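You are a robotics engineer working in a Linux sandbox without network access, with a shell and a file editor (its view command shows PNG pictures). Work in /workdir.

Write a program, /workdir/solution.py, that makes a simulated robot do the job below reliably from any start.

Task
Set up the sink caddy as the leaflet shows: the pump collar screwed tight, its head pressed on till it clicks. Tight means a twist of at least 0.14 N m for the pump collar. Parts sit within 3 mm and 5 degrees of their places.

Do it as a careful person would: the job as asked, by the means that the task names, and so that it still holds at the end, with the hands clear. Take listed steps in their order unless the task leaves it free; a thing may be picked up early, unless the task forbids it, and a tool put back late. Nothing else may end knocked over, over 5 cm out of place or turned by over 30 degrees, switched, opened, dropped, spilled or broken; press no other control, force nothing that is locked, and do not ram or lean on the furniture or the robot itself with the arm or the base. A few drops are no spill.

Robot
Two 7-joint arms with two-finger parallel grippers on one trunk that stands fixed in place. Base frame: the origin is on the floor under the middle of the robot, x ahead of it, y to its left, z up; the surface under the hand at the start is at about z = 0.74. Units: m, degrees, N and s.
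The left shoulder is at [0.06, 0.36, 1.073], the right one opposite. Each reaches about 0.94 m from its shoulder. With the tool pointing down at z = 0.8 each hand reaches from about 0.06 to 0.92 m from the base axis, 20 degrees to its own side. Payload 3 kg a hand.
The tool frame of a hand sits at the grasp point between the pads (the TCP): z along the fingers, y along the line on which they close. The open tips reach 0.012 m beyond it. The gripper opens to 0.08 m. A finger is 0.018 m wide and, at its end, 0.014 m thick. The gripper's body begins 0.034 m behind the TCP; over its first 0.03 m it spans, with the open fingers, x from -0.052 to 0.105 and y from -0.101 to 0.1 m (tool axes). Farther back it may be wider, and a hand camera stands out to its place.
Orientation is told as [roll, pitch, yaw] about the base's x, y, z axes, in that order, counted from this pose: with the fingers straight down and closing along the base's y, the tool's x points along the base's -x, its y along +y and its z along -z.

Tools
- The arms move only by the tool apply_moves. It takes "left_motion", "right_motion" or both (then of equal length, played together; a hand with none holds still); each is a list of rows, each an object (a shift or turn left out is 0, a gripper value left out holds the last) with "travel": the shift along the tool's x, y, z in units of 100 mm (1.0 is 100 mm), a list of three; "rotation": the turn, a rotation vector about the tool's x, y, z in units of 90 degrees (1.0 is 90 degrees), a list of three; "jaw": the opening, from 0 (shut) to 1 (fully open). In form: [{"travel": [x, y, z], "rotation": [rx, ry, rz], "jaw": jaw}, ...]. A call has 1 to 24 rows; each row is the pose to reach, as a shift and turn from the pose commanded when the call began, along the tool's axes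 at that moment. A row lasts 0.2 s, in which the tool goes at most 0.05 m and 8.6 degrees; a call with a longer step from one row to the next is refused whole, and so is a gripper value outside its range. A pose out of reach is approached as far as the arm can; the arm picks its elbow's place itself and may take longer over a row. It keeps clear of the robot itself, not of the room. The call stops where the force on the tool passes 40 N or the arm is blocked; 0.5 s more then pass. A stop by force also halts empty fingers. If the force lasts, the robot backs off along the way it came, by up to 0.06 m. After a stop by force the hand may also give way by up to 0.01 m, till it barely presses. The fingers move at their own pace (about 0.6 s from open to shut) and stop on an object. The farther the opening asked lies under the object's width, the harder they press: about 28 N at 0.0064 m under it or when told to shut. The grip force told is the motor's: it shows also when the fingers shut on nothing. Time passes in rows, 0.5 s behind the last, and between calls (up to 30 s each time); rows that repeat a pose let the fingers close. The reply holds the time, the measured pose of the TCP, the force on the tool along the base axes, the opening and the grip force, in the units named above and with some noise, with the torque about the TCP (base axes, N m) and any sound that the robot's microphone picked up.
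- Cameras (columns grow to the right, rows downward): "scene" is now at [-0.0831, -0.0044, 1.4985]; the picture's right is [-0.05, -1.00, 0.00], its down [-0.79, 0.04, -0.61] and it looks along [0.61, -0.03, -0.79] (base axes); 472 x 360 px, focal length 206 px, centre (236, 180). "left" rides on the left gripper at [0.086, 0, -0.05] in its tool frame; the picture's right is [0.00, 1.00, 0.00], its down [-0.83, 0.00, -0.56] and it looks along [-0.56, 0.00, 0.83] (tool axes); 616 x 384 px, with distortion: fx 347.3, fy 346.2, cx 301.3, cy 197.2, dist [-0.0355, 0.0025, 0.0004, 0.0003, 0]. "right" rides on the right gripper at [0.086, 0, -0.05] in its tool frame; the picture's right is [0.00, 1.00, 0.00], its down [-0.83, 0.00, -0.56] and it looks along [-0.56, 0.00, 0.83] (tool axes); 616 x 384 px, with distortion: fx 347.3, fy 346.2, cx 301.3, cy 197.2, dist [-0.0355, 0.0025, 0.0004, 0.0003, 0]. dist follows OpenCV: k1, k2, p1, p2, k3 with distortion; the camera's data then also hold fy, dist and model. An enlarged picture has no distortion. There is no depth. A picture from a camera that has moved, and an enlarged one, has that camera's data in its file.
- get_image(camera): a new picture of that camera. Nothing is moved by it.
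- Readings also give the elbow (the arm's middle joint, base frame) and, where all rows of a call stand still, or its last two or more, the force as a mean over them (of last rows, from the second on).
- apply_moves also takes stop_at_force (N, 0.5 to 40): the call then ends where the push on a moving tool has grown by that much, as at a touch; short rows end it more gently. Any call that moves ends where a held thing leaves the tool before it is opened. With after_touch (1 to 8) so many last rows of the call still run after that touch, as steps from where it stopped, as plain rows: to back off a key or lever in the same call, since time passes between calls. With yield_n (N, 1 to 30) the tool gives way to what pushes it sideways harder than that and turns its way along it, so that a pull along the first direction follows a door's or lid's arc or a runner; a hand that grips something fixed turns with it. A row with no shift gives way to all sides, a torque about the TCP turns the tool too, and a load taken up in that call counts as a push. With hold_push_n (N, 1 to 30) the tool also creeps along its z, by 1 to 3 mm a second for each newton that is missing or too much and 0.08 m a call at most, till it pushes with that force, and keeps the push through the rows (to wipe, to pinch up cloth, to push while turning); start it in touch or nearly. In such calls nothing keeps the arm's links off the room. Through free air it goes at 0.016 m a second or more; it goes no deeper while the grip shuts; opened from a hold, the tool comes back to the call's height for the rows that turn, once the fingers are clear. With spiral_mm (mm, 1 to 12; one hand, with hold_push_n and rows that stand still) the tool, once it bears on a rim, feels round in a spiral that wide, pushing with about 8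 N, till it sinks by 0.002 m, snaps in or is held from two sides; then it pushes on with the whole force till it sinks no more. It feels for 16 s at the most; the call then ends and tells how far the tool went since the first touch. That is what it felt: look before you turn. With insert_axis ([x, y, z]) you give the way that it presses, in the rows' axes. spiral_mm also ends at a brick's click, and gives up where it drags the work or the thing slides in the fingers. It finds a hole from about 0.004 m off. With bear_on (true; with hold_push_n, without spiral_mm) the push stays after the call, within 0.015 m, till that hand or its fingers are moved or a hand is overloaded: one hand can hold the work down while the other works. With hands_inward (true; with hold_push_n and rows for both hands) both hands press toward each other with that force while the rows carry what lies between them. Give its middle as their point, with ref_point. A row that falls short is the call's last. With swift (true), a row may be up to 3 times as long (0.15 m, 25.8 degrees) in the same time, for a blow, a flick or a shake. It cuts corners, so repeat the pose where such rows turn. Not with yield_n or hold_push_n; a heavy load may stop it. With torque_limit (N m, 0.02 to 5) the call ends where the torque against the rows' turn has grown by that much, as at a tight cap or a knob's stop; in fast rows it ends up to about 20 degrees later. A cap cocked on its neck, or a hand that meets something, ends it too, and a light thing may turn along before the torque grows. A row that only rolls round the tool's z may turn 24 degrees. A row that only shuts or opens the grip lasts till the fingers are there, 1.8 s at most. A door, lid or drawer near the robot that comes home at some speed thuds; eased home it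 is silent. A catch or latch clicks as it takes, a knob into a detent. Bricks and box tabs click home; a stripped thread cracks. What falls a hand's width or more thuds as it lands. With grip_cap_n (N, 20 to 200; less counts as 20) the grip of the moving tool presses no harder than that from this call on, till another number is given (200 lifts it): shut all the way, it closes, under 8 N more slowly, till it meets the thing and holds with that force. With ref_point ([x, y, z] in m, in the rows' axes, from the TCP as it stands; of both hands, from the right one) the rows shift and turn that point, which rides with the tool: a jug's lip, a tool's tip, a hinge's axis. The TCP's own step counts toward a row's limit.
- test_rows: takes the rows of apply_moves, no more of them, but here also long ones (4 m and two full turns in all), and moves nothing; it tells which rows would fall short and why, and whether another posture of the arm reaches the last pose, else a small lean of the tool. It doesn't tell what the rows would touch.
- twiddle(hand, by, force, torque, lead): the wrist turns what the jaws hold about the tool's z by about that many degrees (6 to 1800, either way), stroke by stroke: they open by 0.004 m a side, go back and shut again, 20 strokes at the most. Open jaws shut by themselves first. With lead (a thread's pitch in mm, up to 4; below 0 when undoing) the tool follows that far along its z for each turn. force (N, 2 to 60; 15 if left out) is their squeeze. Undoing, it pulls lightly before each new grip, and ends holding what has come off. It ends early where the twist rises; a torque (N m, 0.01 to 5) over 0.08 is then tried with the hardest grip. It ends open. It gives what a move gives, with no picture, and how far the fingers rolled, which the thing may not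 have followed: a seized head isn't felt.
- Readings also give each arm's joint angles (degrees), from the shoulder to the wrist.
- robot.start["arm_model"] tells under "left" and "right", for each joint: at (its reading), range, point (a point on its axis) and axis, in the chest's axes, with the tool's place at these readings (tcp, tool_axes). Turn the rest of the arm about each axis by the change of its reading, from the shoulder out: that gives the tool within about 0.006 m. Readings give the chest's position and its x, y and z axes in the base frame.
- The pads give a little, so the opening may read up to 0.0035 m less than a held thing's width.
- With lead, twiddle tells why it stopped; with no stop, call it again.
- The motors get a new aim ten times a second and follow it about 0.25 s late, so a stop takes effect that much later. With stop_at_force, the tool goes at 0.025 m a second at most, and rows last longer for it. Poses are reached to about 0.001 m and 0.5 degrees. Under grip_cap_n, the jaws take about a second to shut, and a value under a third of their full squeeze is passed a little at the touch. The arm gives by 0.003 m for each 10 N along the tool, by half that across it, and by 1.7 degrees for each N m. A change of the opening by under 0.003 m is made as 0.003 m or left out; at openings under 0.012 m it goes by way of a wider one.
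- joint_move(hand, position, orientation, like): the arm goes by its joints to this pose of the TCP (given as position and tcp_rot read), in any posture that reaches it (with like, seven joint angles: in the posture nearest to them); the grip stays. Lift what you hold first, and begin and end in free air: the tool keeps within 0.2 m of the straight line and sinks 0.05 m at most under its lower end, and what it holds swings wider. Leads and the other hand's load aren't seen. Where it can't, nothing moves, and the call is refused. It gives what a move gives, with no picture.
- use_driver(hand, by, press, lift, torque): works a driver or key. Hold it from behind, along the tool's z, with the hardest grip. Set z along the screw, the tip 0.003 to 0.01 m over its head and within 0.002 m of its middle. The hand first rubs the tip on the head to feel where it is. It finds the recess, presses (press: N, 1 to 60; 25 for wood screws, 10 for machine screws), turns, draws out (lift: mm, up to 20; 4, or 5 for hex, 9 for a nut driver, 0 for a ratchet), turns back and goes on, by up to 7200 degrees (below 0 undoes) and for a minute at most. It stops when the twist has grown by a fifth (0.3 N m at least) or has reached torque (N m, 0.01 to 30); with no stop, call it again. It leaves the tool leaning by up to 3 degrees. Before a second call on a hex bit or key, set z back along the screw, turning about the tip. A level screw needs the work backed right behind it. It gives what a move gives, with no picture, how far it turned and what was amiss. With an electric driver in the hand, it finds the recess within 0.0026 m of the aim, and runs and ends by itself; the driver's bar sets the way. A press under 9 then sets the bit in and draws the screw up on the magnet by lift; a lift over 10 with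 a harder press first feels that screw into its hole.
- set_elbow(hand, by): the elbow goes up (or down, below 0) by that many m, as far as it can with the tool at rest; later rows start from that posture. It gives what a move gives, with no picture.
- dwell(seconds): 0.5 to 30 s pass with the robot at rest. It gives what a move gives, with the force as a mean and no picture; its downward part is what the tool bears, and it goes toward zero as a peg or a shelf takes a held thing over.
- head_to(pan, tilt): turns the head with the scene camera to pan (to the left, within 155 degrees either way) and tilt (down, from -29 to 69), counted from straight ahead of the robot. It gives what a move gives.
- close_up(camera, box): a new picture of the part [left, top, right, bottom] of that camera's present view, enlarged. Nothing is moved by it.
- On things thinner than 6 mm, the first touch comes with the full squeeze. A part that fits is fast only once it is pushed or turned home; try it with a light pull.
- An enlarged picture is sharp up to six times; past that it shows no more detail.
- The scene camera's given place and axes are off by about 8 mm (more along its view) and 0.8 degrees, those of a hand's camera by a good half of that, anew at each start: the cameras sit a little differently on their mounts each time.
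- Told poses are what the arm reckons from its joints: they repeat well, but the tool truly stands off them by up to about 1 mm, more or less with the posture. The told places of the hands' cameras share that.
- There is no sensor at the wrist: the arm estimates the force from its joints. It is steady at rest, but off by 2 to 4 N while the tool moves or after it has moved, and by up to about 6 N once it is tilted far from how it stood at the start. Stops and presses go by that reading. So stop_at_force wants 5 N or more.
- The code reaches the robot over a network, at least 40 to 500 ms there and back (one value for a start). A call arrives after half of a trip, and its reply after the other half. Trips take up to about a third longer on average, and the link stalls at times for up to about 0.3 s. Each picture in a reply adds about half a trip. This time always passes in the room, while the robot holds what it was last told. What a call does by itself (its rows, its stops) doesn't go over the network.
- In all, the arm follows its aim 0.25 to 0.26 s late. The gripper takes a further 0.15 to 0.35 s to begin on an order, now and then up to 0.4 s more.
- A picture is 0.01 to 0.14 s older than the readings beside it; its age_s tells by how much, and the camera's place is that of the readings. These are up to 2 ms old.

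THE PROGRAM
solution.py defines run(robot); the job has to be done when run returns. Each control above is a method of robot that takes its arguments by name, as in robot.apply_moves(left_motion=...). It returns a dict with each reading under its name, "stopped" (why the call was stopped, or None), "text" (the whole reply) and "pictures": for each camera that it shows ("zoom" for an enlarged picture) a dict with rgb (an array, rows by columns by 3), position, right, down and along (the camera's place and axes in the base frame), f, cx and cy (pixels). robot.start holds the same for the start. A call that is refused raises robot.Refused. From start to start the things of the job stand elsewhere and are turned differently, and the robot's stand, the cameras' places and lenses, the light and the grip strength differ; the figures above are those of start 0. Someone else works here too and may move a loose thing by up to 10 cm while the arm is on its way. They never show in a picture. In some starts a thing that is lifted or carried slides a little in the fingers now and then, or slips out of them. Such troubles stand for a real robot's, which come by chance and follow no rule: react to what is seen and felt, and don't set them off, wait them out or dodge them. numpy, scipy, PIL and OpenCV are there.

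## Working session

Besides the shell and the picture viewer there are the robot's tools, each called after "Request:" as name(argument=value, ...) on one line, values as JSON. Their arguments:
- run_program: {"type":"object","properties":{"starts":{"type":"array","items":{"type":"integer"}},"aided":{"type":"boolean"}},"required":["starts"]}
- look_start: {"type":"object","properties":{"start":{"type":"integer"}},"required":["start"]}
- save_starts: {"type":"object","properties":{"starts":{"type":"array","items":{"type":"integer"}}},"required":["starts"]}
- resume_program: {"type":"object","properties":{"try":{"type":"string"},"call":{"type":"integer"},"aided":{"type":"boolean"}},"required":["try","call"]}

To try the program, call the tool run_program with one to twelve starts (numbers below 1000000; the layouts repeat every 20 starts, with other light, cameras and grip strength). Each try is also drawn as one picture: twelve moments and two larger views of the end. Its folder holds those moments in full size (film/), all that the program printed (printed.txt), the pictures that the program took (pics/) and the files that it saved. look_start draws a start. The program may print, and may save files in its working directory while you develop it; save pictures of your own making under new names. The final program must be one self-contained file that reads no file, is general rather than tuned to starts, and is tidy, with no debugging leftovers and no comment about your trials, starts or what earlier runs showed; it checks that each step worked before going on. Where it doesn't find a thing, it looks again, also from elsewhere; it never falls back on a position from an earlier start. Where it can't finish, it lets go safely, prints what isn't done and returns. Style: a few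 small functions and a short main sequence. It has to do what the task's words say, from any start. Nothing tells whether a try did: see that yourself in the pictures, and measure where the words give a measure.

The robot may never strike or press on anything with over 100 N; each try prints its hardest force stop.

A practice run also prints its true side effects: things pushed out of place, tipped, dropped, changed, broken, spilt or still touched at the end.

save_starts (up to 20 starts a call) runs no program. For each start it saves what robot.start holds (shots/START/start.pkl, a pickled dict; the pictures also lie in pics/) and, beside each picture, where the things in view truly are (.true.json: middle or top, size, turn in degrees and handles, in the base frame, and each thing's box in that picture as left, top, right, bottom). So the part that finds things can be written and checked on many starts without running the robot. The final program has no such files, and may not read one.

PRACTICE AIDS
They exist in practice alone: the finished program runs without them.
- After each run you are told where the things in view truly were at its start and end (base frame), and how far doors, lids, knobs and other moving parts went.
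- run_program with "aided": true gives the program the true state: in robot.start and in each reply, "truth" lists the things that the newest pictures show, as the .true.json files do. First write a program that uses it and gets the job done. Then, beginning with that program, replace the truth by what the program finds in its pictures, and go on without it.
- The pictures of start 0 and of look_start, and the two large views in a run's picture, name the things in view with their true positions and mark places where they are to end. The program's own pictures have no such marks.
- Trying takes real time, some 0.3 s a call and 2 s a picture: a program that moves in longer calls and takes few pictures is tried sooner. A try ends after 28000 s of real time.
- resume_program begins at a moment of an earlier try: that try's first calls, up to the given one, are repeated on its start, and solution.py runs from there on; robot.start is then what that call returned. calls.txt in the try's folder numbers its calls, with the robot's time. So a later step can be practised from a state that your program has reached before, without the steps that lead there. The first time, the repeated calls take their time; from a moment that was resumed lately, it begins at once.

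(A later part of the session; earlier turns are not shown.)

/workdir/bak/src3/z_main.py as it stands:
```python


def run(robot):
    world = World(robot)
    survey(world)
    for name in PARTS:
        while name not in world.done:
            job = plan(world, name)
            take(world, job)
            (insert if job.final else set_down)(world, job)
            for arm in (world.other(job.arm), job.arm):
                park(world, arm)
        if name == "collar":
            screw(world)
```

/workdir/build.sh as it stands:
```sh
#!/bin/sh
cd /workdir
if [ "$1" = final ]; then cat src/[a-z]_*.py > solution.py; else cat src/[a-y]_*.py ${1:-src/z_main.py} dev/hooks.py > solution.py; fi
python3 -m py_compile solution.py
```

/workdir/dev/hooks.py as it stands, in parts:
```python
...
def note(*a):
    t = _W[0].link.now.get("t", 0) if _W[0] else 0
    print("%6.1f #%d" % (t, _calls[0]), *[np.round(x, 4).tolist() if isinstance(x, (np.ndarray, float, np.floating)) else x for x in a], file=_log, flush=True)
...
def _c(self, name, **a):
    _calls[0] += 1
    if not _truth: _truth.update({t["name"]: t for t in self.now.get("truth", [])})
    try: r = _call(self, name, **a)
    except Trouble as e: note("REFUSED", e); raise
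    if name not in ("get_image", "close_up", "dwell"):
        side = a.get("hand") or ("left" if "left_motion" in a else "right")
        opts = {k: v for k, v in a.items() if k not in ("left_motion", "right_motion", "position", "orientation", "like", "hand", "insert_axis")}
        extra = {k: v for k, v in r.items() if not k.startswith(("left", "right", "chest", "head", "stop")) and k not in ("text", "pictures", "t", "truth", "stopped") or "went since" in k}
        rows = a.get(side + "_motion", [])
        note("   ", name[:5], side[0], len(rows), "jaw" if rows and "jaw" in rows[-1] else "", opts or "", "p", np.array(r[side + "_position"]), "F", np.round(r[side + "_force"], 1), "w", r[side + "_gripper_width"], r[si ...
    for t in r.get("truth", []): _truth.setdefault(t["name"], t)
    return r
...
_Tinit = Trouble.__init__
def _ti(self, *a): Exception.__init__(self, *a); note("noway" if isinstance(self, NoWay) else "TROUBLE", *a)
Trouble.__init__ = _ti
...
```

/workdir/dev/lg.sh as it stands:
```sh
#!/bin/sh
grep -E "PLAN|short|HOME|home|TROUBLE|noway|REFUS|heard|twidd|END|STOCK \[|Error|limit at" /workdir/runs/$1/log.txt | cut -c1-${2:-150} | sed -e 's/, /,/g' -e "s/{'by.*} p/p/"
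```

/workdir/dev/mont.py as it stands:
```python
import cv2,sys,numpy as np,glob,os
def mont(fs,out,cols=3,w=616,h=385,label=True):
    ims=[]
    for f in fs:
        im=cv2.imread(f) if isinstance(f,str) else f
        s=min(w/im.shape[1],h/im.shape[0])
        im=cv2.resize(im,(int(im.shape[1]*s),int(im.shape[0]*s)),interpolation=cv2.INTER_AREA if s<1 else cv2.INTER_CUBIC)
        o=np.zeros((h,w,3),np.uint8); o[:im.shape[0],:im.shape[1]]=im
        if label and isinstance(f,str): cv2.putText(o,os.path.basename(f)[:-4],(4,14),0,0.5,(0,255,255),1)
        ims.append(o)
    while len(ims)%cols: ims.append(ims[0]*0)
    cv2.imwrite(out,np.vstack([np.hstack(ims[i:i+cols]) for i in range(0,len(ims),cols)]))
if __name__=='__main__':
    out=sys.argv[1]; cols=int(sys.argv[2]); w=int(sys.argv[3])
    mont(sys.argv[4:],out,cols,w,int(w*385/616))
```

Request:
run_program(starts=[0,1,3,4,5,7,8,9])

```text
start 0: the program ran to its end; ended at 1291 s after 836 calls; force stops 0; side effects: none; picture: runs/022_start0/film.png
truly, at the start (base frame, m): sink caddy middle [0.568, -0.198, 0.757], turned -83.0 degrees; cloth rail middle [0.605, 0.23, 0.822], turned 0.0 degrees; drip grid middle [0.387, 0.215, 0.761], turned -160.0 degrees; pink scourer middle [0.505, 0.245, 0.797], turned -90.0 degrees; brush cup middle [0.418, 0.068, 0.759], turned 46.0 degrees; palm brush middle [0.654, 0.26, 0.778], turned -122.0 degrees; amber bottle middle [0.515, 0.048, 0.801], turned 81.0 degrees; pump collar middle [0.705, 0.049, 0.756], turned 158.0 degrees; pump head middle [0.46, -0.072, 0.752], turned -1.0 degrees; caddy parts board middle [0.535, 0.15, 0.789], turned -90.0 degrees; caddy leaflet middle [0.842, -0.09, 0.873], turned -83.0 degrees
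truly, at the end (base frame, m): sink caddy middle [0.568, -0.198, 0.757], turned -83.0 degrees; cloth rail middle [0.618, -0.193, 0.824], turned 7.0 degrees; drip grid middle [0.558, -0.199, 0.775], turned 97.0 degrees; pink scourer middle [0.557, -0.198, 0.804], turned -84.0 degrees; brush cup middle [0.567, -0.279, 0.773], turned 87.0 degrees; palm brush middle [0.566, -0.279, 0.797], turned 67.0 degrees; amber bottle middle [0.549, -0.119, 0.803], turned 97.0 degrees; pump collar middle [0.549, -0.119, 0.826], turned 56.0 degrees; pump head middle [0.534, -0.121, 0.881], turned -83.0 degrees
the scourer did not come along

start 1: the program ran to its end; ended at 947 s after 481 calls; force stops 0; side effects: none; picture: runs/022_start1/film.png
truly, at the start (base frame, m): sink caddy middle [0.648, -0.238, 0.757], turned -98.0 degrees; cloth rail middle [0.72, 0.237, 0.822], turned -9.0 degrees; drip grid middle [0.656, 0.34, 0.773], turned 180.0 degrees; pink scourer middle [0.623, 0.267, 0.797], turned -99.0 degrees; brush cup middle [0.494, 0.007, 0.759], turned -2.0 degrees; palm brush middle [0.649, 0.04, 0.79], turned -178.0 degrees; amber bottle middle [0.521, 0.249, 0.794], turned -28.0 degrees; pump collar middle [0.746, -0.252, 0.756], turned -119.0 degrees; pump head middle [0.705, 0.033, 0.763], turned 171.0 degrees; caddy parts board middle [0.638, 0.169, 0.789], turned -99.0 degrees
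truly, at the end (base frame, m): sink caddy middle [0.648, -0.238, 0.757], turned -98.0 degrees; cloth rail middle [0.72, 0.237, 0.822], turned -9.0 degrees; drip grid middle [0.656, 0.34, 0.773], turned 180.0 degrees; pink scourer middle [0.623, 0.267, 0.797], turned -99.0 degrees; brush cup middle [0.494, 0.007, 0.759], turned -2.0 degrees; palm brush middle [0.649, 0.04, 0.79], turned -178.0 degrees; amber bottle middle [0.647, -0.158, 0.803], turned -6.0 degrees; pump collar middle [0.647, -0.158, 0.826], turned -49.0 degrees; pump head middle [0.68, 0.032, 0.761], turned -115.0 degrees
the head slipped out of the fingers
the head was not found
the head was not found
the head was not found
the head was not found
not done: head, grid, scourer, cup, brush, rail

start 3: the program ran to its end; ended at 3056 s after 1595 calls; force stops 0; side effects: none; picture: runs/022_start3/film.png
truly, at the start (base frame, m): sink caddy middle [0.616, -0.156, 0.757], turned -90.0 degrees; cloth rail middle [0.655, 0.28, 0.822], turned 0.0 degrees; drip grid middle [0.723, 0.224, 0.761], turned -53.0 degrees; pink scourer middle [0.555, 0.295, 0.797], turned -90.0 degrees; brush cup middle [0.48, -0.046, 0.759], turned 19.0 degrees; palm brush middle [0.432, 0.368, 0.761], turned 84.0 degrees; amber bottle middle [0.576, 0.128, 0.801], turned 95.0 degrees; pump collar middle [0.643, 0.142, 0.767], turned 143.0 degrees; pump head middle [0.474, 0.107, 0.751], turned 63.0 degrees; caddy parts board middle [0.585, 0.2, 0.789], turned -90.0 degrees
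truly, at the end (base frame, m): sink caddy middle [0.614, -0.156, 0.757], turned -88.0 degrees; cloth rail middle [0.661, -0.154, 0.824], turned 2.0 degrees; drip grid middle [0.604, -0.156, 0.775], turned -88.0 degrees; pink scourer middle [0.603, -0.156, 0.804], turned -88.0 degrees; brush cup middle [0.606, -0.236, 0.773], turned 80.0 degrees; palm brush middle [0.605, -0.237, 0.797], turned -111.0 degrees; amber bottle middle [0.601, -0.076, 0.803], turned 2.0 degrees; pump collar middle [0.601, -0.076, 0.826], turned 178.0 degrees; pump head middle [0.586, -0.077, 0.881], turned -89.0 degrees
the collar slipped out of the fingers
the collar slipped out of the fingers
the collar slipped out of the fingers
the scourer did not come along
the brush slipped out of the fingers

start 4: the program ran to its end; ended at 1285 s after 775 calls; force stops 1, the hardest at 40 N; side effects: none; picture: runs/022_start4/film.png
truly, at the start (base frame, m): sink caddy middle [0.605, -0.21, 0.757], turned -90.0 degrees; cloth rail middle [0.655, 0.23, 0.822], turned 0.0 degrees; drip grid middle [0.511, 0.356, 0.772], turned -30.0 degrees; pink scourer middle [0.555, 0.245, 0.797], turned -90.0 degrees; brush cup middle [0.444, 0.049, 0.759], turned -57.0 degrees; palm brush middle [0.514, 0.147, 0.79], turned -34.0 degrees; amber bottle middle [0.75, 0.005, 0.766], turned -69.0 degrees; pump collar middle [0.49, -0.079, 0.756], turned -48.0 degrees; pump head middle [0.71, 0.191, 0.751], turned 93.0 degrees; caddy parts board middle [0.585, 0.15, 0.789], turned -90.0 degrees; caddy leaflet middle [0.897, -0.053, 0.873], turned -91.0 degrees
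truly, at the end (base frame, m): sink caddy middle [0.605, -0.21, 0.757], turned -90.0 degrees; cloth rail middle [0.655, -0.209, 0.824], turned 0.0 degrees; drip grid middle [0.594, -0.21, 0.775], turned 90.0 degrees; pink scourer middle [0.594, -0.21, 0.804], turned -90.0 degrees; brush cup middle [0.594, -0.289, 0.773], turned -12.0 degrees; palm brush middle [0.594, -0.29, 0.797], turned -49.0 degrees; amber bottle middle [0.595, -0.13, 0.803], turned 90.0 degrees; pump collar middle [0.595, -0.13, 0.826], turned -121.0 degrees; pump head middle [0.58, -0.13, 0.881], turned -91.0 degrees
solution.py:1425: UserWarning: Gimbal lock detected. Setting third angle to zero since it is not possible to uniquely determine all angles.
  if not world.follow(arm, arm.solve(tool, joints)[0][0], tool):

start 5: the program ran to its end; ended at 1691 s after 1041 calls; force stops 0; side effects: none; picture: runs/022_start5/film.png
truly, at the start (base frame, m): sink caddy middle [0.594, -0.216, 0.757], turned -83.0 degrees; cloth rail middle [0.655, 0.23, 0.822], turned 0.0 degrees; drip grid middle [0.44, 0.249, 0.761], turned 48.0 degrees; pink scourer middle [0.555, 0.245, 0.797], turned -90.0 degrees; brush cup middle [0.512, -0.017, 0.771], turned -63.0 degrees; palm brush middle [0.424, 0.146, 0.762], turned -84.0 degrees; amber bottle middle [0.725, 0.026, 0.789], turned 134.0 degrees; pump collar middle [0.707, 0.306, 0.756], turned -71.0 degrees; pump head middle [0.717, 0.159, 0.751], turned -22.0 degrees; caddy parts board middle [0.585, 0.15, 0.789], turned -90.0 degrees; caddy leaflet middle [0.887, -0.079, 0.873], turned -88.0 degrees
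truly, at the end (base frame, m): sink caddy middle [0.594, -0.216, 0.757], turned -83.0 degrees; cloth rail middle [0.642, -0.21, 0.824], turned 7.0 degrees; drip grid middle [0.583, -0.216, 0.775], turned -83.0 degrees; pink scourer middle [0.582, -0.217, 0.804], turned -83.0 degrees; brush cup middle [0.593, -0.297, 0.773], turned -20.0 degrees; palm brush middle [0.593, -0.295, 0.797], turned -127.0 degrees; amber bottle middle [0.574, -0.138, 0.803], turned -172.0 degrees; pump collar middle [0.574, -0.138, 0.826], turned -102.0 degrees; pump head middle [0.559, -0.139, 0.881], turned -83.0 degrees
the bottle is not where it was
the fingers did not get the scourer
the scourer did not come along
the scourer slipped out of the fingers

start 7: the program ran to its end; ended at 1384 s after 673 calls; force stops 0; side effects: none; picture: runs/022_start7/film.png
truly, at the start (base frame, m): sink caddy middle [0.562, -0.172, 0.757], turned -59.0 degrees; cloth rail middle [0.605, 0.28, 0.822], turned 0.0 degrees; drip grid middle [0.657, 0.132, 0.768], turned -62.0 degrees; pink scourer middle [0.505, 0.295, 0.797], turned -90.0 degrees; brush cup middle [0.649, 0.045, 0.765], turned -70.0 degrees; palm brush middle [0.447, 0.14, 0.79], turned -56.0 degrees; amber bottle middle [0.674, 0.296, 0.789], turned -69.0 degrees; pump collar middle [0.672, 0.209, 0.756], turned 74.0 degrees; pump head middle [0.52, 0.067, 0.763], turned -57.0 degrees; caddy parts board middle [0.535, 0.2, 0.789], turned -90.0 degrees; caddy leaflet middle [0.835, -0.056, 0.873], turned -88.0 degrees
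truly, at the end (base frame, m): sink caddy middle [0.562, -0.172, 0.757], turned -59.0 degrees; cloth rail middle [0.605, 0.28, 0.822], turned 0.0 degrees; drip grid middle [0.553, -0.177, 0.775], turned 121.0 degrees; pink scourer middle [0.504, 0.233, 0.767], turned -174.0 degrees; brush cup middle [0.649, 0.045, 0.765], turned -70.0 degrees; palm brush middle [0.447, 0.14, 0.79], turned -56.0 degrees; amber bottle middle [0.512, -0.108, 0.803], turned 31.0 degrees; pump collar middle [0.512, -0.108, 0.826], turned -83.0 degrees; pump head middle [0.499, -0.115, 0.882], turned -59.0 degrees
the scourer slipped out of the fingers
no way to take the scourer
no way to take the scourer
no way to take the scourer
no way to take the scourer
not done: scourer, cup, brush, rail

start 8: the program ran to its end; ended at 1924 s after 1100 calls; force stops 0; side effects: none; picture: runs/022_start8/film.png
truly, at the start (base frame, m): sink caddy middle [0.52, -0.232, 0.757], turned -81.0 degrees; cloth rail middle [0.555, 0.23, 0.822], turned 0.0 degrees; drip grid middle [0.364, 0.359, 0.768], turned -106.0 degrees; pink scourer middle [0.455, 0.245, 0.797], turned -90.0 degrees; brush cup middle [0.473, 0.379, 0.759], turned -82.0 degrees; palm brush middle [0.613, 0.277, 0.778], turned -107.0 degrees; amber bottle middle [0.512, 0.038, 0.801], turned -126.0 degrees; pump collar middle [0.631, 0.061, 0.755], turned -36.0 degrees; pump head middle [0.621, -0.063, 0.751], turned 72.0 degrees; caddy parts board middle [0.485, 0.15, 0.789], turned -90.0 degrees; caddy leaflet middle [0.795, -0.094, 0.873], turned -87.0 degrees
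truly, at the end (base frame, m): sink caddy middle [0.52, -0.232, 0.757], turned -81.0 degrees; cloth rail middle [0.572, -0.224, 0.824], turned 9.0 degrees; drip grid middle [0.51, -0.233, 0.775], turned -81.0 degrees; pink scourer middle [0.508, -0.233, 0.804], turned -81.0 degrees; brush cup middle [0.521, -0.313, 0.773], turned 160.0 degrees; palm brush middle [0.521, -0.312, 0.797], turned 93.0 degrees; amber bottle middle [0.496, -0.155, 0.803], turned -171.0 degrees; pump collar middle [0.496, -0.155, 0.826], turned -128.0 degrees; pump head middle [0.482, -0.157, 0.881], turned -82.0 degrees
the scourer slipped out of the fingers
the scourer did not come along
the scourer slipped out of the fingers
the rail does not sit right
the rail was not found
the rail was not found
the rail was not found
the rail was not found
not done: rail

start 9: the program ran to its end; ended at 1322 s after 748 calls; force stops 0; side effects: none; picture: runs/022_start9/film.png
truly, at the start (base frame, m): sink caddy middle [0.681, -0.11, 0.757], turned -93.0 degrees; cloth rail middle [0.755, 0.33, 0.822], turned 0.0 degrees; drip grid middle [0.596, 0.472, 0.767], turned 119.0 degrees; pink scourer middle [0.655, 0.345, 0.797], turned -90.0 degrees; brush cup middle [0.582, 0.193, 0.767], turned 47.0 degrees; palm brush middle [0.722, 0.118, 0.79], turned 76.0 degrees; amber bottle middle [0.845, 0.363, 0.789], turned -173.0 degrees; pump collar middle [0.816, 0.041, 0.756], turned 71.0 degrees; pump head middle [0.804, 0.153, 0.751], turned -121.0 degrees; caddy parts board middle [0.685, 0.25, 0.789], turned -90.0 degrees
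truly, at the end (base frame, m): sink caddy middle [0.681, -0.11, 0.757], turned -93.0 degrees; cloth rail middle [0.755, 0.33, 0.822], turned 0.0 degrees; drip grid middle [0.671, -0.109, 0.775], turned -93.0 degrees; pink scourer middle [0.58, -0.311, 0.785], turned 0.0 degrees; brush cup middle [0.582, 0.193, 0.767], turned 47.0 degrees; palm brush middle [0.722, 0.118, 0.79], turned 76.0 degrees; amber bottle middle [0.675, -0.03, 0.803], turned -93.0 degrees; pump collar middle [0.675, -0.03, 0.826], turned -147.0 degrees; pump head middle [0.66, -0.029, 0.882], turned -93.0 degrees
solution.py:1425: UserWarning: Gimbal lock detected. Setting third angle to zero since it is not possible to uniquely determine all angles.
  if not world.follow(arm, arm.solve(tool, joints)[0][0], tool):
the scourer did not come along
the scourer slipped out of the fingers
the scourer did not come along
the scourer did not come along
the left arm was stopped (right hand): the held thing left the tool; the commanded pose is now the measured one
not done: scourer, cup, brush, rail
```

```bash
cd /workdir; for s in 0 9 7; do echo == $s; awk '/PLAN scourer/{p=1} /PLAN cup/{p=0} p' runs/022_start$s/log.txt | grep -E "PLAN|TROUBLE the|jaw|left the tool|limit|short|apply . [0-9]+   p" | sed -e 's/, /,/g' -e 's/   */ /g' | cut -c1-135 | head -32; done
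```

```text
== 0
 814.8 #502 PLAN scourer right w 30 tilt 0/0 [0.431,-0.37] 1s
 816.9 #503 apply r 1 jaw p [0.3003,-0.4997,1.1494] F [-0.3,1.7,-3.1] w 0.0429 0.0 
 825.6 #509 apply r 2 p [0.505,0.2444,0.8746] F [-0.5,1.3,-1.3] w 0.0429 0.0 
 829.6 #511 apply r 1 jaw p [0.5052,0.2448,0.8243] F [0.1,0.2,-1.8] w 0.0234 3.1 the held thing left the tool 
 831.3 #512 apply r 5 p [0.5052,0.2443,0.8994] F [0.7,1.1,-2.8] w 0.0234 2.4 
 847.7 #523 short scourer 0.6
 848.9 #524 apply r 1 jaw p [0.4319,-0.3701,0.8114] F [0.4,1.9,-2.5] w 0.0436 0.1 
 850.5 #525 apply r 5 p [0.4334,-0.3709,0.8811] F [0.5,0.6,-2.9] w 0.0436 0.2 
 863.5 #534 PLAN scourer right w 68 tilt 15/15 final 1s
 865.6 #535 apply r 1 jaw p [0.3001,-0.4999,1.1498] F [0.2,-0.2,-2.9] w 0.0799 0.0 
 870.5 #540 apply r 2 p [0.4447,-0.3703,0.8604] F [-0.6,-0.9,-2.7] w 0.0799 0.0 
 874.3 #542 apply r 1 jaw p [0.432,-0.3702,0.8127] F [0.4,-1.5,-3.1] w 0.0561 2.9 
 875.4 #543 apply r 5 p [0.4324,-0.3704,0.8463] F [-2.3,0.6,-4.9] w 0.0558 2.4 the held thing left the tool 
 877.0 #544 TROUBLE the scourer did not come along
 900.2 #559 PLAN scourer right w 68 tilt 15/16 final 0s
 937.5 #587 short scourer 0.4
 943.3 #594 apply r 1 jaw p [0.5572,-0.1994,0.8323] F [0.3,-1.2,-2.6] w 0.0799 0.2 
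 944.9 #595 apply r 5 p [0.5604,-0.2193,0.899] F [-0.7,-0.3,-4.8] w 0.0799 0.1 
== 9
 891.0 #486 PLAN scourer left w 30 tilt 15/15 [0.581,-0.31] 1s
 893.7 #487 apply l 1 jaw p [0.3,0.3799,1.1799] F [0.5,0.6,-1.6] w 0.043 0.0 
 899.8 #492 apply l 2 p [0.6234,0.3442,0.8722] F [-0.7,-0.6,-1.2] w 0.043 0.0 
 903.8 #494 apply l 1 jaw p [0.6368,0.3448,0.824] F [-0.6,0.0,-0.1] w 0.0248 2.9 
 904.6 #495 apply l 5 p [0.6364,0.3447,0.8362] F [0.5,-0.6,-3.1] w 0.0247 1.9 the held thing left the tool 
 906.3 #496 TROUBLE the scourer did not come along
 928.8 #510 PLAN scourer left w 30 tilt 15/13 [0.581,-0.31] 1s
 947.9 #520 short scourer 0.2
 949.2 #521 apply l 1 jaw p [0.581,-0.2915,0.8116] F [-0.3,0.6,-0.5] w 0.0427 0.1 
 951.0 #522 apply l 5 p [0.5821,-0.2738,0.8794] F [-1.9,0.7,-2.0] w 0.0427 0.1 
 974.7 #534 PLAN scourer right w 68 tilt 0/0 final 1s
 976.7 #535 apply r 1 jaw p [0.3002,-0.5,1.1502] F [-1.0,-0.9,1.5] w 0.0799 0.1 
 982.5 #540 apply r 2 p [0.5813,-0.3104,0.8621] F [-0.2,-0.6,0.6] w 0.0799 0.0 
 986.5 #542 apply r 1 jaw p [0.5805,-0.31,0.8135] F [-0.9,0.7,3.0] w 0.0574 4.0 
 988.2 #543 apply r 5 p [0.5802,-0.3102,0.8871] F [-0.9,-0.5,0.0] w 0.0481 5.6 the held thing left the tool 
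 989.9 #544 TROUBLE the scourer slipped out of the fingers
1060.2 #577 PLAN scourer right w 30 tilt 0/0 [0.581,-0.31] 1s
1062.3 #578 apply r 1 jaw p [0.3001,-0.5,1.1501] F [-1.5,-1.3,-1.4] w 0.0428 0.0 
1068.9 #583 apply r 2 p [0.5783,-0.3101,0.8616] F [-0.5,-1.7,1.0] w 0.0428 0.2 
1073.5 #585 apply r 1 jaw p [0.5783,-0.31,0.8125] F [-1.1,0.0,1.1] w 0.025 2.2 the held thing left the tool 
1075.2 #586 apply r 5 p [0.5776,-0.3095,0.8872] F [-1.0,-0.9,-0.8] w 0.0252 2.0 
1090.0 #594 short scourer -0.5
1091.3 #595 apply r 1 jaw p [0.5811,-0.3098,0.8112] F [-1.4,0.1,1.8] w 0.0432 0.1 
1093.1 #596 apply r 5 p [0.5825,-0.3103,0.8815] F [-2.0,-2.2,1.2] w 0.0432 0.0 
1110.4 #606 PLAN scourer right w 68 tilt 0/0 [0.581,-0.31] 1s
1112.4 #607 apply r 1 jaw p [0.3004,-0.5004,1.1502] F [-0.7,-1.2,2.2] w 0.0799 0.1 
1118.2 #612 apply r 2 p [0.5813,-0.31,0.8624] F [-0.9,-0.2,-0.7] w 0.0799 0.0 
1122.8 #614 apply r 1 jaw p [0.5809,-0.3101,0.813] F [-1.0,-1.2,3.8] w 0.0562 2.4 
1124.5 #615 apply r 5 p [0.5813,-0.3104,0.8869] F [-0.3,0.1,-0.5] w 0.0562 2.2 
1135.8 #625 short scourer -0.3
1137.1 #626 apply r 1 jaw p [0.5819,-0.3098,0.814] F [-0.1,-1.9,0.1] w 0.0799 0.1 
1138.8 #627 apply r 5 p [0.5821,-0.3104,0.8839] F [-1.8,-1.0,0.7] w 0.0799 0.1 
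== 7
1090.7 #549 PLAN scourer right w 30 tilt 0/0 [0.431,-0.35] 1s
1093.2 #550 apply r 1 jaw p [0.3004,-0.4999,1.1503] F [-2.2,-0.8,-0.9] w 0.043 0.1 
1105.4 #557 apply r 2 p [0.5045,0.2955,0.8743] F [-0.2,1.0,-1.2] w 0.043 0.1 
1109.8 #559 apply r 1 jaw p [0.5045,0.2952,0.8243] F [-1.7,0.6,-0.4] w 0.0227 2.7 the held thing left the tool 
1112.2 #560 apply r 5 p [0.5044,0.2952,0.8997] F [-1.4,0.7,-1.0] w 0.0257 0.0 
1114.1 #561 TROUBLE the scourer slipped out of the fingers
```

```bash
cd /workdir && cat > solution.py <<'E'
import numpy as np
def run(robot):
    def where():
        r = robot.get_image(camera="right"); t = [x for x in r["truth"] if "scourer" in x["name"]]
        return (t[0]["centre"], t[0]["yaw"], t[0]["tilt"]) if t else None
    def go(rows, **k):
        r = robot.apply_moves(right_motion=rows, **k); s = r["stopped"] or ""
        go.r = r
        return "w%.1f f%.1f F%.0f%s" % (1000 * r["right_gripper_width"], r["right_finger_force"], np.linalg.norm(r["right_force"]), " LEFT" * ("left the tool" in s) + (" SPIKE " + s.split("limit at")[-1][:6]) * ("limit" in s))
    from scipy.spatial.transform import Rotation as R
    def pose():
        r = go.r; return np.array(r["right_position"]), R.from_euler("xyz", r["right_tcp_rot"], degrees=True).as_matrix() @ np.diag([-1, 1, -1])
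    def to(p, n=5):
        out = ""
        for _ in range(3):
            q, M = pose(); d = M.T @ (p - q)
            if np.linalg.norm(d) < 0.0015: break
            s = go([dict(travel=list(10 * d * (k + 1) / n)) for k in range(n)])
            if "LEFT" in s or "SPIKE" in s: out += "!" + s.split(" ", 3)[3]
        return out
    def jaws(a, b, step):
        n = max(1, int(round(abs(a - b) / step)))
        return go([dict(jaw=float(w / 80)) for w in np.linspace(a, b, n + 1)[1:]])
    go([{}]); print(where())
    for W, opening, shares in ((68, 80, (0.75, 0.68, 0.62, 0.56)), (30, 43, (0.75, 0.68, 0.62))):
        if W == 30:
            p = pose()[0]; to(p + (0, 0, 0.06)); M = pose()[1]
            c, yaw, _ = where(); print("yaw", yaw, go.r["right_tcp_rot"])
            go.r = robot.joint_move(hand="right", position=[c[0], c[1], 0.88], orientation=[0, 0, (yaw + 180) % 180 - 90]); go([dict(jaw=43 / 80)]); to(np.array([c[0], c[1], 0.812]))
        home = pose()[0]
        for share in shares:
            for step in (3.2, 100):
                c = where()[0]; home[:2] = c[:2]; to(home)
                a = jaws(opening, W * share, step); a2 = go([{}] * 2)
                b = to(home + (0, 0, 0.04)) + to(home + (0, -0.08, 0.04), 3) + to(home + (0, 0, 0.04), 3); b2 = go([{}]); h = where(); b += to(home + (0, 0, 0.001))
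                c = jaws(W * share, opening, step); c2 = go([dict(jaw=opening / 80)])
                print(W, share, "slow" if step < 9 else "fast", "|", a, "|", a2, "|", b, b2, h, "|", c, where())
E
```

```text
(no output)
```

Request:
resume_program(try="022_start0", call=541, aided=true)

```text
start 0: the program ran to its end; ended at 1132 s after 193 calls; force stops 6, the hardest at 52 N; side effects: sc scourer is still touched; picture: runs/023_start0/film.png
truly, at the start (base frame, m): sink caddy middle [0.568, -0.198, 0.757], turned -83.0 degrees; cloth rail middle [0.605, 0.23, 0.822], turned 0.0 degrees; drip grid middle [0.387, 0.215, 0.761], turned -160.0 degrees; pink scourer middle [0.505, 0.245, 0.797], turned -90.0 degrees; brush cup middle [0.418, 0.068, 0.759], turned 46.0 degrees; palm brush middle [0.654, 0.26, 0.778], turned -122.0 degrees; amber bottle middle [0.515, 0.048, 0.801], turned 81.0 degrees; pump collar middle [0.705, 0.049, 0.756], turned 158.0 degrees; pump head middle [0.46, -0.072, 0.752], turned -1.0 degrees; caddy parts board middle [0.535, 0.15, 0.789], turned -90.0 degrees; caddy leaflet middle [0.842, -0.09, 0.873], turned -83.0 degrees
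truly, at the end (base frame, m): sink caddy middle [0.568, -0.198, 0.757], turned -83.0 degrees; cloth rail middle [0.605, 0.23, 0.822], turned 0.0 degrees; drip grid middle [0.558, -0.199, 0.775], turned 97.0 degrees; pink scourer middle [0.558, -0.238, 0.787], turned 179.0 degrees; brush cup middle [0.418, 0.068, 0.759], turned 46.0 degrees; palm brush middle [0.654, 0.26, 0.778], turned -122.0 degrees; amber bottle middle [0.549, -0.119, 0.803], turned 97.0 degrees; pump collar middle [0.549, -0.119, 0.826], turned 56.0 degrees; pump head middle [0.534, -0.121, 0.881], turned -83.0 degrees; caddy leaflet middle [0.842, -0.09, 0.873], turned -83.0 degrees; caddy parts board middle [0.535, 0.15, 0.789], turned -90.0 degrees
([0.557, -0.195, 0.876], -83.0, 1)
68 0.75 slow | w50.8 f0.2 F3 | w50.8 f0.1 F3 |  w50.8 f0.0 F3 ([0.552, -0.239, 0.789], -82.0, 90) | w79.9 f0.0 F4 ([0.552, -0.239, 0.789], -82.0, 90)
68 0.75 fast | w50.8 f0.1 F3 | w50.8 f0.1 F3 |  w50.8 f0.1 F3 ([0.552, -0.239, 0.789], -82.0, 90) | w79.9 f0.1 F2 ([0.552, -0.239, 0.789], -82.0, 90)
68 0.68 slow | w45.9 f0.1 F3 | w45.9 f0.0 F2 |  w45.9 f0.0 F4 ([0.552, -0.239, 0.789], -82.0, 90) | w79.9 f0.0 F3 ([0.552, -0.239, 0.789], -82.0, 90)
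68 0.68 fast | w45.9 f0.0 F3 | w45.9 f0.1 F3 |  w45.9 f0.0 F1 ([0.552, -0.239, 0.789], -82.0, 90) | w79.9 f0.0 F3 ([0.552, -0.239, 0.789], -82.0, 90)
68 0.62 slow | w41.9 f0.0 F3 | w41.9 f0.1 F3 |  w41.9 f0.0 F2 ([0.552, -0.239, 0.789], -82.0, 90) | w79.9 f0.1 F2 ([0.552, -0.239, 0.789], -82.0, 90)
68 0.62 fast | w41.9 f0.0 F2 | w41.9 f0.1 F2 |  w41.9 f0.1 F3 ([0.552, -0.239, 0.789], -82.0, 90) | w79.9 f0.0 F2 ([0.552, -0.239, 0.789], -82.0, 90)
68 0.56 slow | w38.0 f0.1 F3 | w38.0 f0.0 F3 |  w38.0 f0.0 F3 ([0.552, -0.239, 0.789], -82.0, 90) | w79.9 f0.2 F4 ([0.552, -0.239, 0.789], -82.0, 90)
68 0.56 fast | w38.3 f0.0 F4 | w38.3 f0.1 F4 |  w38.3 f0.0 F3 ([0.552, -0.239, 0.789], -82.0, 90) | w79.9 f0.0 F2 ([0.552, -0.239, 0.789], -82.0, 90)
yaw -82.0 [-0.4, 15.8, -83.6]
30 0.75 slow | w22.1 f0.1 F3 | w22.4 f0.0 F5 |  w22.1 f0.0 F3 ([0.553, -0.239, 0.789], -98.0, 90) | w43.2 f0.0 F2 ([0.554, -0.239, 0.788], -87.0, 90)
30 0.75 fast | w22.1 f0.1 F2 | w22.1 f0.1 F7 |  w22.1 f0.1 F1 ([0.555, -0.239, 0.789], -99.0, 90) | w43.2 f0.1 F1 ([0.555, -0.239, 0.788], -165.0, 90)
30 0.68 slow | w20.5 f0.0 F2 | w20.5 f0.0 F7 | !SPIKE  40 N  w20.5 f0.1 F3 ([0.557, -0.239, 0.789], -100.0, 90) | w43.2 f0.0 F1 ([0.557, -0.239, 0.788], -177.0, 90)
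30 0.68 fast | w20.5 f0.0 F6 | w20.5 f0.1 F7 | !SPIKE  40 N  w20.5 f0.1 F3 ([0.558, -0.238, 0.789], -100.0, 90) | w43.2 f0.0 F2 ([0.558, -0.238, 0.788], -91.0, 90)
30 0.62 slow | w18.5 f0.1 F9 | w18.5 f0.1 F9 | !SPIKE  40 N  w18.5 f0.1 F2 ([0.558, -0.237, 0.789], -100.0, 90) | w42.6 f0.6 F2 ([0.558, -0.238, 0.788], -84.0, 90)
30 0.62 fast | w18.5 f0.0 F2 | w18.5 f0.0 F2 | !SPIKE  40 N  w18.5 f0.1 F1 ([0.558, -0.238, 0.789], -100.0, 90) | w42.6 f0.1 F11 ([0.558, -0.238, 0.787], -57.0, 90)
```

```bash
cd /workdir && grep -E "^ *87[0-4]\.[0-9] " runs/022_start0/log.txt | cut -c1-120; awk '$2>869 && $2<875' runs/022_start0/calls.txt; grep -c "REFUSED" runs/022_start*/log.txt; python3 - <<'E'
s=open('/workdir/dev/hooks.py').read()
s=s.replace('except Trouble as e: note("REFUSED", e); raise','except Trouble as e: _calls[0] -= 1; note("REFUSED", name, np.array(a.get("position", 0.)), np.round(a.get("like", 0))); raise')
s=s.replace('note("noway" if isinstance(self, NoWay) else "TROUBLE", *a)','isinstance(self, Refusal) or note("noway" if isinstance(self, NoWay) else "TROUBLE", *a)')
open('/workdir/dev/hooks.py','w').write(s)
E
sed -i 's/|REFUS//' dev/lg.sh
```

```text
 870.5 #540     apply r 2   p [0.4447, -0.3703, 0.8604] F [-0.6, -0.9, -2.7] w 0.0799 0.0  
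 873.1 #541     apply r 2  {'stop_at_force': 8} p [0.4318, -0.3703, 0.8116] F [0.4, -1.6, -2.4] w 0.0799 0.0  
 874.3 #542     apply r 1 jaw  p [0.432, -0.3702, 0.8127] F [0.4, -1.5, -3.1] w 0.0561 2.9  
518 869.1 s get_image
519 869.3 s close_up
520 870.5 s apply_moves
521 873.1 s apply_moves
522 874.3 s apply_moves
runs/022_start0/log.txt:20
runs/022_start1/log.txt:0
runs/022_start3/log.txt:0
runs/022_start4/log.txt:0
runs/022_start5/log.txt:12
runs/022_start7/log.txt:17
runs/022_start8/log.txt:1
runs/022_start9/log.txt:0
```

Request:
resume_program(try="022_start0", call=521, aided=true)

```text
start 0: the program ran to its end; ended at 1081 s after 183 calls; force stops 0; side effects: none; picture: runs/024_start0/film.png
truly, at the start (base frame, m): sink caddy middle [0.568, -0.198, 0.757], turned -83.0 degrees; cloth rail middle [0.605, 0.23, 0.822], turned 0.0 degrees; drip grid middle [0.387, 0.215, 0.761], turned -160.0 degrees; pink scourer middle [0.505, 0.245, 0.797], turned -90.0 degrees; brush cup middle [0.418, 0.068, 0.759], turned 46.0 degrees; palm brush middle [0.654, 0.26, 0.778], turned -122.0 degrees; amber bottle middle [0.515, 0.048, 0.801], turned 81.0 degrees; pump collar middle [0.705, 0.049, 0.756], turned 158.0 degrees; pump head middle [0.46, -0.072, 0.752], turned -1.0 degrees; caddy parts board middle [0.535, 0.15, 0.789], turned -90.0 degrees; caddy leaflet middle [0.842, -0.09, 0.873], turned -83.0 degrees
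truly, at the end (base frame, m): sink caddy middle [0.568, -0.198, 0.757], turned -83.0 degrees; cloth rail middle [0.605, 0.23, 0.822], turned 0.0 degrees; drip grid middle [0.557, -0.199, 0.775], turned 97.0 degrees; pink scourer middle [0.428, -0.365, 0.785], turned -2.0 degrees; brush cup middle [0.418, 0.068, 0.759], turned 46.0 degrees; palm brush middle [0.654, 0.26, 0.778], turned -122.0 degrees; amber bottle middle [0.549, -0.119, 0.803], turned 97.0 degrees; pump collar middle [0.549, -0.119, 0.826], turned 56.0 degrees; pump head middle [0.534, -0.121, 0.882], turned -83.0 degrees
([0.431, -0.369, 0.785], -1.0, 0)
68 0.75 slow | w52.1 f5.2 F3 LEFT | w51.5 f3.5 F3 |  w51.2 f3.2 F4 ([0.43, -0.369, 0.825], -1.0, 0) | w79.9 f0.0 F3 ([0.43, -0.369, 0.785], -1.0, 0)
68 0.75 fast | w52.1 f3.7 F3 | w51.8 f2.6 F2 |  w52.1 f3.0 F4 ([0.429, -0.368, 0.823], -1.0, 0) | w79.9 f0.0 F3 ([0.429, -0.368, 0.785], -1.0, 0)
68 0.68 slow | w46.9 f10.5 F5 | w47.2 f4.6 F2 LEFT |  w47.5 f4.9 F3 ([0.428, -0.367, 0.825], -1.0, 0) | w79.5 f0.1 F2 ([0.428, -0.368, 0.785], -1.0, 0)
68 0.68 fast | w47.9 f6.4 F2 | w47.9 f5.3 F2 |  w47.5 f4.6 F3 ([0.427, -0.367, 0.823], -1.0, 0) | w79.9 f0.1 F2 ([0.43, -0.368, 0.785], -1.0, 0)
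68 0.62 slow | w44.2 f10.1 F4 | w43.2 f7.1 F3 |  w43.2 f7.0 F4 ([0.43, -0.367, 0.824], -1.0, 0) | w79.9 f0.1 F4 ([0.429, -0.367, 0.785], -1.0, 0)
68 0.62 fast | w45.2 f8.8 F3 | w43.9 f7.4 F3 |  w43.9 f6.0 F4 ([0.428, -0.366, 0.823], -1.0, 0) | w79.9 f0.1 F3 ([0.428, -0.366, 0.785], -1.0, 0)
68 0.56 slow | w40.9 f8.8 F1 | w40.3 f10.2 F2 |  w40.3 f10.1 F3 ([0.427, -0.366, 0.824], -1.0, 0) | w79.5 f0.0 F3 ([0.425, -0.366, 0.785], -1.0, 0)
68 0.56 fast | w41.3 f8.4 F1 | w40.3 f9.4 F4 |  w40.6 f9.9 F4 ([0.424, -0.366, 0.824], -1.0, 1) | w79.9 f0.1 F4 ([0.425, -0.366, 0.785], -2.0, 0)
yaw -2.0 [0.0, 15.2, -1.0]
30 0.75 slow | w16.8 f11.8 F2 LEFT | w23.1 f2.6 F2 |  w23.1 f2.5 F2 ([0.425, -0.365, 0.824], -2.0, 0) | w43.2 f0.0 F2 ([0.425, -0.366, 0.785], -2.0, 0)
30 0.75 fast | w23.4 f3.2 F2 | w23.1 f3.1 F1 |  w23.1 f2.8 F2 ([0.426, -0.365, 0.824], -2.0, 1) | w43.2 f0.1 F1 ([0.425, -0.365, 0.785], -2.0, 0)
30 0.68 slow | w19.8 f6.0 F1 LEFT | w19.8 f6.0 F1 |  w19.8 f6.3 F4 ([0.426, -0.364, 0.823], -2.0, 0) | w42.9 f0.1 F3 ([0.426, -0.365, 0.785], -2.0, 0)
30 0.68 fast | w20.5 f1.1 F3 LEFT | w21.1 f3.0 F2 |  w21.5 f4.0 F2 ([0.427, -0.365, 0.823], -2.0, 0) | w43.6 f0.2 F2 ([0.427, -0.365, 0.785], -2.0, 0)
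30 0.62 slow | w18.2 f27.2 F2 | w15.2 f20.0 F2 LEFT |  w20.5 f5.1 F3 ([0.427, -0.365, 0.825], -2.0, 0) | w43.2 f0.0 F2 ([0.428, -0.365, 0.785], -2.0, 0)
30 0.62 fast | w20.5 f5.7 F2 | w20.5 f5.4 F2 |  w20.1 f4.8 F4 ([0.428, -0.365, 0.824], -2.0, 0) | w43.2 f0.0 F3 ([0.428, -0.365, 0.785], -2.0, 0)
```

```bash
cd /workdir && for s in 1 3; do echo == $s; grep -B3 "slipped out" runs/022_start$s/log.txt | sed -e 's/, /,/g' -e 's/   */ /g' | cut -c1-125; done; echo; dev/lg.sh 022_start3 80 | grep -E "PLAN|short" | head -24; echo; awk '/PLAN rail/{p=1} p' runs/022_start8/log.txt | grep -E "fit rail|short|HOME|home|TROUB|find" | sed -e 's/, /,/g' -e 's/   */ /g' | cut -c1-125 | head -30
```

```text
== 1
 592.7 #318 apply r 5 p [0.7044,0.0152,0.8413] F [-1.2,-0.2,-1.8] w 0.0244 41.7 
 593.8 #321 fit head 102-103 0.77 d [-0.5,1.7,1.3] [3.2,1.1,0.2] at [0.7047,0.0329,0.8394] lean 4.0
 595.6 #322 joint r 0 p [0.7045,0.0015,0.8543] F [-1.2,-0.3,-0.4] w 0.0 32.0 the held thing left the tool 
 597.2 #323 TROUBLE the head slipped out of the fingers
== 3
 465.6 #231 apply r 2 {'stop_at_force': 8} p [0.485,-0.3535,0.7565] F [-2.0,-0.8,2.3] w 0.0462 0.1 
 467.5 #232 apply r 1 jaw p [0.485,-0.3536,0.7565] F [-1.9,-0.8,2.3] w 0.0329 31.4 
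 469.5 #233 apply r 5 p [0.4851,-0.3537,0.8313] F [-2.3,-0.1,2.1] w 0.0227 0.0 the held thing left the tool 
 471.3 #234 TROUBLE the collar slipped out of the fingers
--
 570.7 #274 apply r 2 {'stop_at_force': 8} p [0.4866,-0.3792,0.7568] F [-2.7,0.4,2.0] w 0.0458 0.1 
 572.5 #275 apply r 1 jaw p [0.4865,-0.3793,0.7569] F [-2.6,0.4,1.9] w 0.0325 31.2 
 574.3 #276 apply r 5 p [0.4866,-0.379,0.8321] F [-1.9,0.5,-0.4] w 0.0 24.2 the held thing left the tool 
 576.0 #277 TROUBLE the collar slipped out of the fingers
--
1752.7 #889 apply r 2 {'stop_at_force': 8} p [0.476,-0.3533,0.7559] F [-0.2,1.4,1.5] w 0.0458 0.1 
1754.8 #890 apply r 1 jaw p [0.476,-0.3534,0.756] F [0.2,1.6,0.9] w 0.0318 31.1 
1756.7 #891 apply r 5 p [0.4752,-0.3533,0.8307] F [0.6,0.4,0.0] w 0.0 24.5 the held thing left the tool 
1758.4 #892 TROUBLE the collar slipped out of the fingers
--
2720.8 #1404 apply r 2 {'stop_at_force': 8} p [0.4074,0.3701,0.7622] F [1.4,0.3,0.3] w 0.043 0.2 
2722.9 #1405 apply r 1 jaw p [0.4072,0.3701,0.7623] F [1.3,0.1,0.4] w 0.0301 31.3 
2724.7 #1406 apply r 5 p [0.4078,0.3705,0.8275] F [1.3,0.6,0.4] w 0.0 24.0 the held thing left the tool 
2726.5 #1407 TROUBLE the brush slipped out of the fingers

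 256.2 #123 PLAN bottle left w 50 tilt 0/0 final 1s
 312.3 #162 short bottle 19.4
 367.9 #188 PLAN collar right w 18 tilt 15/0 [0.481,-0.3453] 13s
 423.1 #213 short collar 2.0
 440.9 #224 PLAN collar right w 33 tilt 42/45 final 14s
 547.4 #267 PLAN collar right w 33 tilt 46/45 final 12s
 652.8 #310 PLAN collar right w 33 tilt 0/0 [0.481,-0.3453] 11s
 690.4 #329 short collar 1.2
 721.0 #348 PLAN collar right w 33 tilt 2/0 [0.481,-0.3453] 11s
 757.4 #367 short collar 1.4
 790.5 #386 PLAN collar right w 33 tilt 0/0 [0.481,-0.3453] 9s
 824.9 #405 short collar 1.2
 842.3 #416 PLAN collar right w 33 tilt 1/0 [0.481,-0.3453] 14s
 881.1 #435 short collar 1.3
 899.2 #446 PLAN collar right w 33 tilt 0/0 [0.481,-0.3453] 14s
 938.2 #465 short collar -0.2
 956.0 #476 PLAN collar right w 33 tilt 2/0 [0.481,-0.3453] 12s
 993.8 #495 short collar 1.2
1011.5 #506 PLAN collar right w 33 tilt 2/0 [0.481,-0.3453] 16s
1053.1 #525 short collar 1.0
1072.1 #536 PLAN collar right w 33 tilt 0/0 [0.481,-0.3453] 10s
1108.1 #555 short collar 1.1
1125.1 #566 PLAN collar right w 33 tilt 0/0 [0.481,-0.3453] 14s
1164.3 #585 short collar 1.0

1357.7 #841 fit rail 281-281 0.66 d [1.0,-0.3,-0.0] [-0.1,-0.8,-0.1] at [0.556,0.2298,0.8221] lean 0.8
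1365.5 #847 fit rail 282-282 0.54 d [-0.0,-0.0,0.0] [0.4,-0.2,0.1] at [0.5561,0.2295,0.8972] lean 1.0
1365.5 #847 fit rail 282-282 0.28 d [0.0,-0.1,-0.4] [-0.8,0.1,-0.3] at [0.5563,0.1742,0.8894] lean 34.0
1365.5 #847 fit rail 282-282 0.42 d [0.0,0.0,-0.1] [1.1,0.2,0.4] at [0.5564,0.2102,0.8752] lean 2.2
1376.2 #857 fit rail 283-287 0.58 d [-0.3,1.5,-0.0] [-0.2,0.2,0.1] at [0.569,-0.2232,0.8887] lean 0.3
1376.2 #857 fit rail 283-287 0.55 d [0.0,-0.1,0.1] [0.0,0.2,0.0] at [0.569,-0.2229,0.8908] lean 0.6
1376.2 #857 fit rail 283-287 0.25 d [0.1,-0.6,-0.3] [-1.7,-0.7,0.7] at [0.5661,-0.2042,0.9088] lean 31.7
1392.0 #872 fit rail 288-295 0.56 d [-0.1,-1.4,0.3] [0.4,0.6,0.3] at [0.569,-0.2255,0.8492] lean 1.0
1392.0 #872 fit rail 288-295 0.55 d [-0.1,-1.2,-0.8] [-1.2,0.0,0.3] at [0.5691,-0.2259,0.8483] lean 2.1
1392.0 #872 fit rail 288-295 0.35 d [-0.2,0.6,1.2] [2.6,0.4,0.6] at [0.5673,-0.2124,0.8474] lean 35.9
1407.0 #876 short rail 0.1
1409.3 #880 fit rail 296-297 0.57 d [0.2,0.0,1.3] [0.6,-0.6,-0.1] at [0.569,-0.2246,0.8264] lean 0.8
1409.3 #880 fit rail 296-297 0.42 d [0.1,0.2,0.2] [-0.1,0.2,-0.4] at [0.5701,-0.2317,0.8155] lean 15.0
1409.3 #880 fit rail 296-297 0.49 d [0.2,0.3,0.6] [-0.3,0.3,0.2] at [0.5661,-0.2054,0.804] lean 41.7
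1409.3 #880 home rail True [0.1,-0.1,1.7] [0.6,0.5,0.1]
1423.0 #892 fit rail 298-302 0.31 d [-0.1,-1.9,-0.5] [-0.3,-0.1,0.8] at [0.5688,-0.2265,0.8258] lean 0.7
1423.0 #892 fit rail 298-302 0.38 d [-0.3,-2.3,-1.6] [0.4,-0.9,0.6] at [0.5687,-0.2268,0.8231] lean 1.0
1423.0 #892 HOME rail False [2.2,-0.7,-1.6] [1.0,0.3,0.6]
1423.0 #892 TROUBLE the rail does not sit right
1464.1 #919 fit rail 303-309 0.32 d [-0.0,1.3,-0.2] [0.7,0.1,-0.6] at [0.5687,-0.2255,0.823] lean 1.4
1464.1 #919 fit rail 303-309 0.31 d [-1.1,1.2,-0.0] [0.0,-0.0,0.3] at [0.5676,-0.2243,0.823] lean 0.0
1464.1 #919 fit rail 303-309 0.29 d [-0.9,0.1,1.0] [-0.3,-1.6,1.2] at [0.4821,0.281,0.7585] lean 90.0
1464.1 #919 fit rail 303-309 0.21 d [-0.3,0.3,0.7] [2.1,-3.3,0.6] at [0.4821,0.0105,0.7567] lean 93.7
1464.1 #919 fit rail 303-309 0.14 d [1.5,1.1,0.3] [1.7,-3.6,0.3] at [0.4571,0.0353,0.755] lean 97.3
1464.1 #919 fit rail 303-309 0.32 d [0.0,0.5,0.5] [-0.9,-0.8,-0.5] at [0.5691,-0.224,0.8252] lean 1.3
1464.1 #919 fit rail 303-309 0.32 d [-0.7,1.0,-0.0] [-0.0,-0.0,-0.0] at [0.5684,-0.223,0.8252] lean 0.0
1464.1 #919 fit rail 303-309 0.05 d [1.1,0.8,0.1] [-1.3,0.5,-0.3] at [0.5558,0.2317,0.8226] lean 1.4
1464.1 #919 fit rail 303-309 0.05 d [0.2,1.1,-0.0] [0.0,-0.0,-0.2] at [0.556,0.2328,0.8226] lean 0.0
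1464.1 #919 fit rail 303-309 0.32 d [-0.0,1.3,-0.2] [0.7,0.1,-0.6] at [0.5687,-0.2255,0.823] lean 1.4
1464.1 #919 fit rail 303-309 0.31 d [-1.1,1.2,-0.0] [0.0,-0.0,0.3] at [0.5676,-0.2243,0.823] lean 0.0
```

```bash
cd /workdir && ./build.sh && awk '/slipped/{p=1} p' runs/022_start1/log.txt | grep -E "find head|SURE|fit head" | sed -e 's/, /,/g' -e 's/   */ /g' | awk '/find|SURE/||NR<12' | cut -c1-110 | head -22; ls runs/022_start1/o1[01]*.jpg | tail -12 | tr '\n' ' '; ls runs/022_start7/o*.jpg | tail -4; cd runs/022_start1; python3 ../../dev/mont.py ../../m.png 3 520 o103.jpg o112.jpg o114.jpg o116.jpg o118.jpg $(ls ../022_start7/o*.jpg | tail -1)
```

```text
 642.9 #349 fit head 104-110 0.19 d [-0.2,2.2,0.3] [-0.1,0.1,1.8] at [0.9087,0.1892,0.7511] lean 94.2
 642.9 #349 fit head 104-110 0.15 d [0.2,1.3,-0.3] [-1.8,-1.7,-3.2] at [0.8576,0.1566,0.7542] lean 78.6
 642.9 #349 fit head 104-110 0.20 d [0.7,-0.4,-0.2] [0.4,-4.1,-1.2] at [0.8656,0.1487,0.7554] lean 17.4
 642.9 #349 fit head 104-110 0.15 d [0.8,0.7,0.2] [-0.3,-1.5,0.1] at [0.6346,-0.1544,0.8896] lean 1.6
 642.9 #349 find head 0.19 [0.9087,0.1892,0.7511] lean 94
 642.9 #349 SURE brush
 679.7 #360 SURE head
 733.0 #386 fit head 115-121 0.14 d [-0.4,1.3,-0.1] [2.5,-0.1,1.6] at [0.9083,0.1905,0.751] lean 96.6
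 733.0 #386 fit head 115-121 0.16 d [-2.4,1.6,-0.2] [2.2,-0.0,-2.3] at [0.8569,0.1599,0.7519] lean 77.3
 733.0 #386 fit head 115-121 0.27 d [1.6,0.8,-0.3] [0.4,-0.6,-0.4] at [0.6379,0.3213,0.7665] lean 92.0
 733.0 #386 fit head 115-121 0.17 d [0.2,0.9,0.1] [-0.3,0.5,0.1] at [0.8736,0.1583,0.7543] lean 81.2
 733.0 #386 find head 0.27 [0.6379,0.3213,0.7665] lean 92
 733.0 #386 SURE head
 758.3 #396 find head 0.27 [0.6771,0.0301,0.7627] lean 12
 773.0 #406 find head 0.22 [0.8555,0.1313,0.751] lean 16
 824.4 #431 find head 0.19 [0.8602,0.1668,0.7509] lean 92
 824.4 #431 SURE head
 850.6 #442 find head 0.16 [0.9072,0.1366,0.7497] lean 27
 904.1 #468 find head 0.21 [0.8659,0.1629,0.7502] lean 93
 904.1 #468 SURE head
 933.1 #479 find head 0.18 [0.8531,0.1319,0.75] lean 11
runs/022_start1/o108.jpg runs/022_start1/o109.jpg runs/022_start1/o110.jpg runs/022_start1/o111.jpg runs/022_start1/o112.jpg runs/022_start1/o113.jpg runs/022_start1/o114.jpg runs/022_start1/o115.jpg runs/022_start1/o116.jpg runs/022_start1/o117.jpg runs/022_start1/o118.jpg runs/022_start1/o119.jpg runs/022_start7/o207.jpg
runs/022_start7/o208.jpg
runs/022_start7/o209.jpg
runs/022_start7/o210.jpg
```

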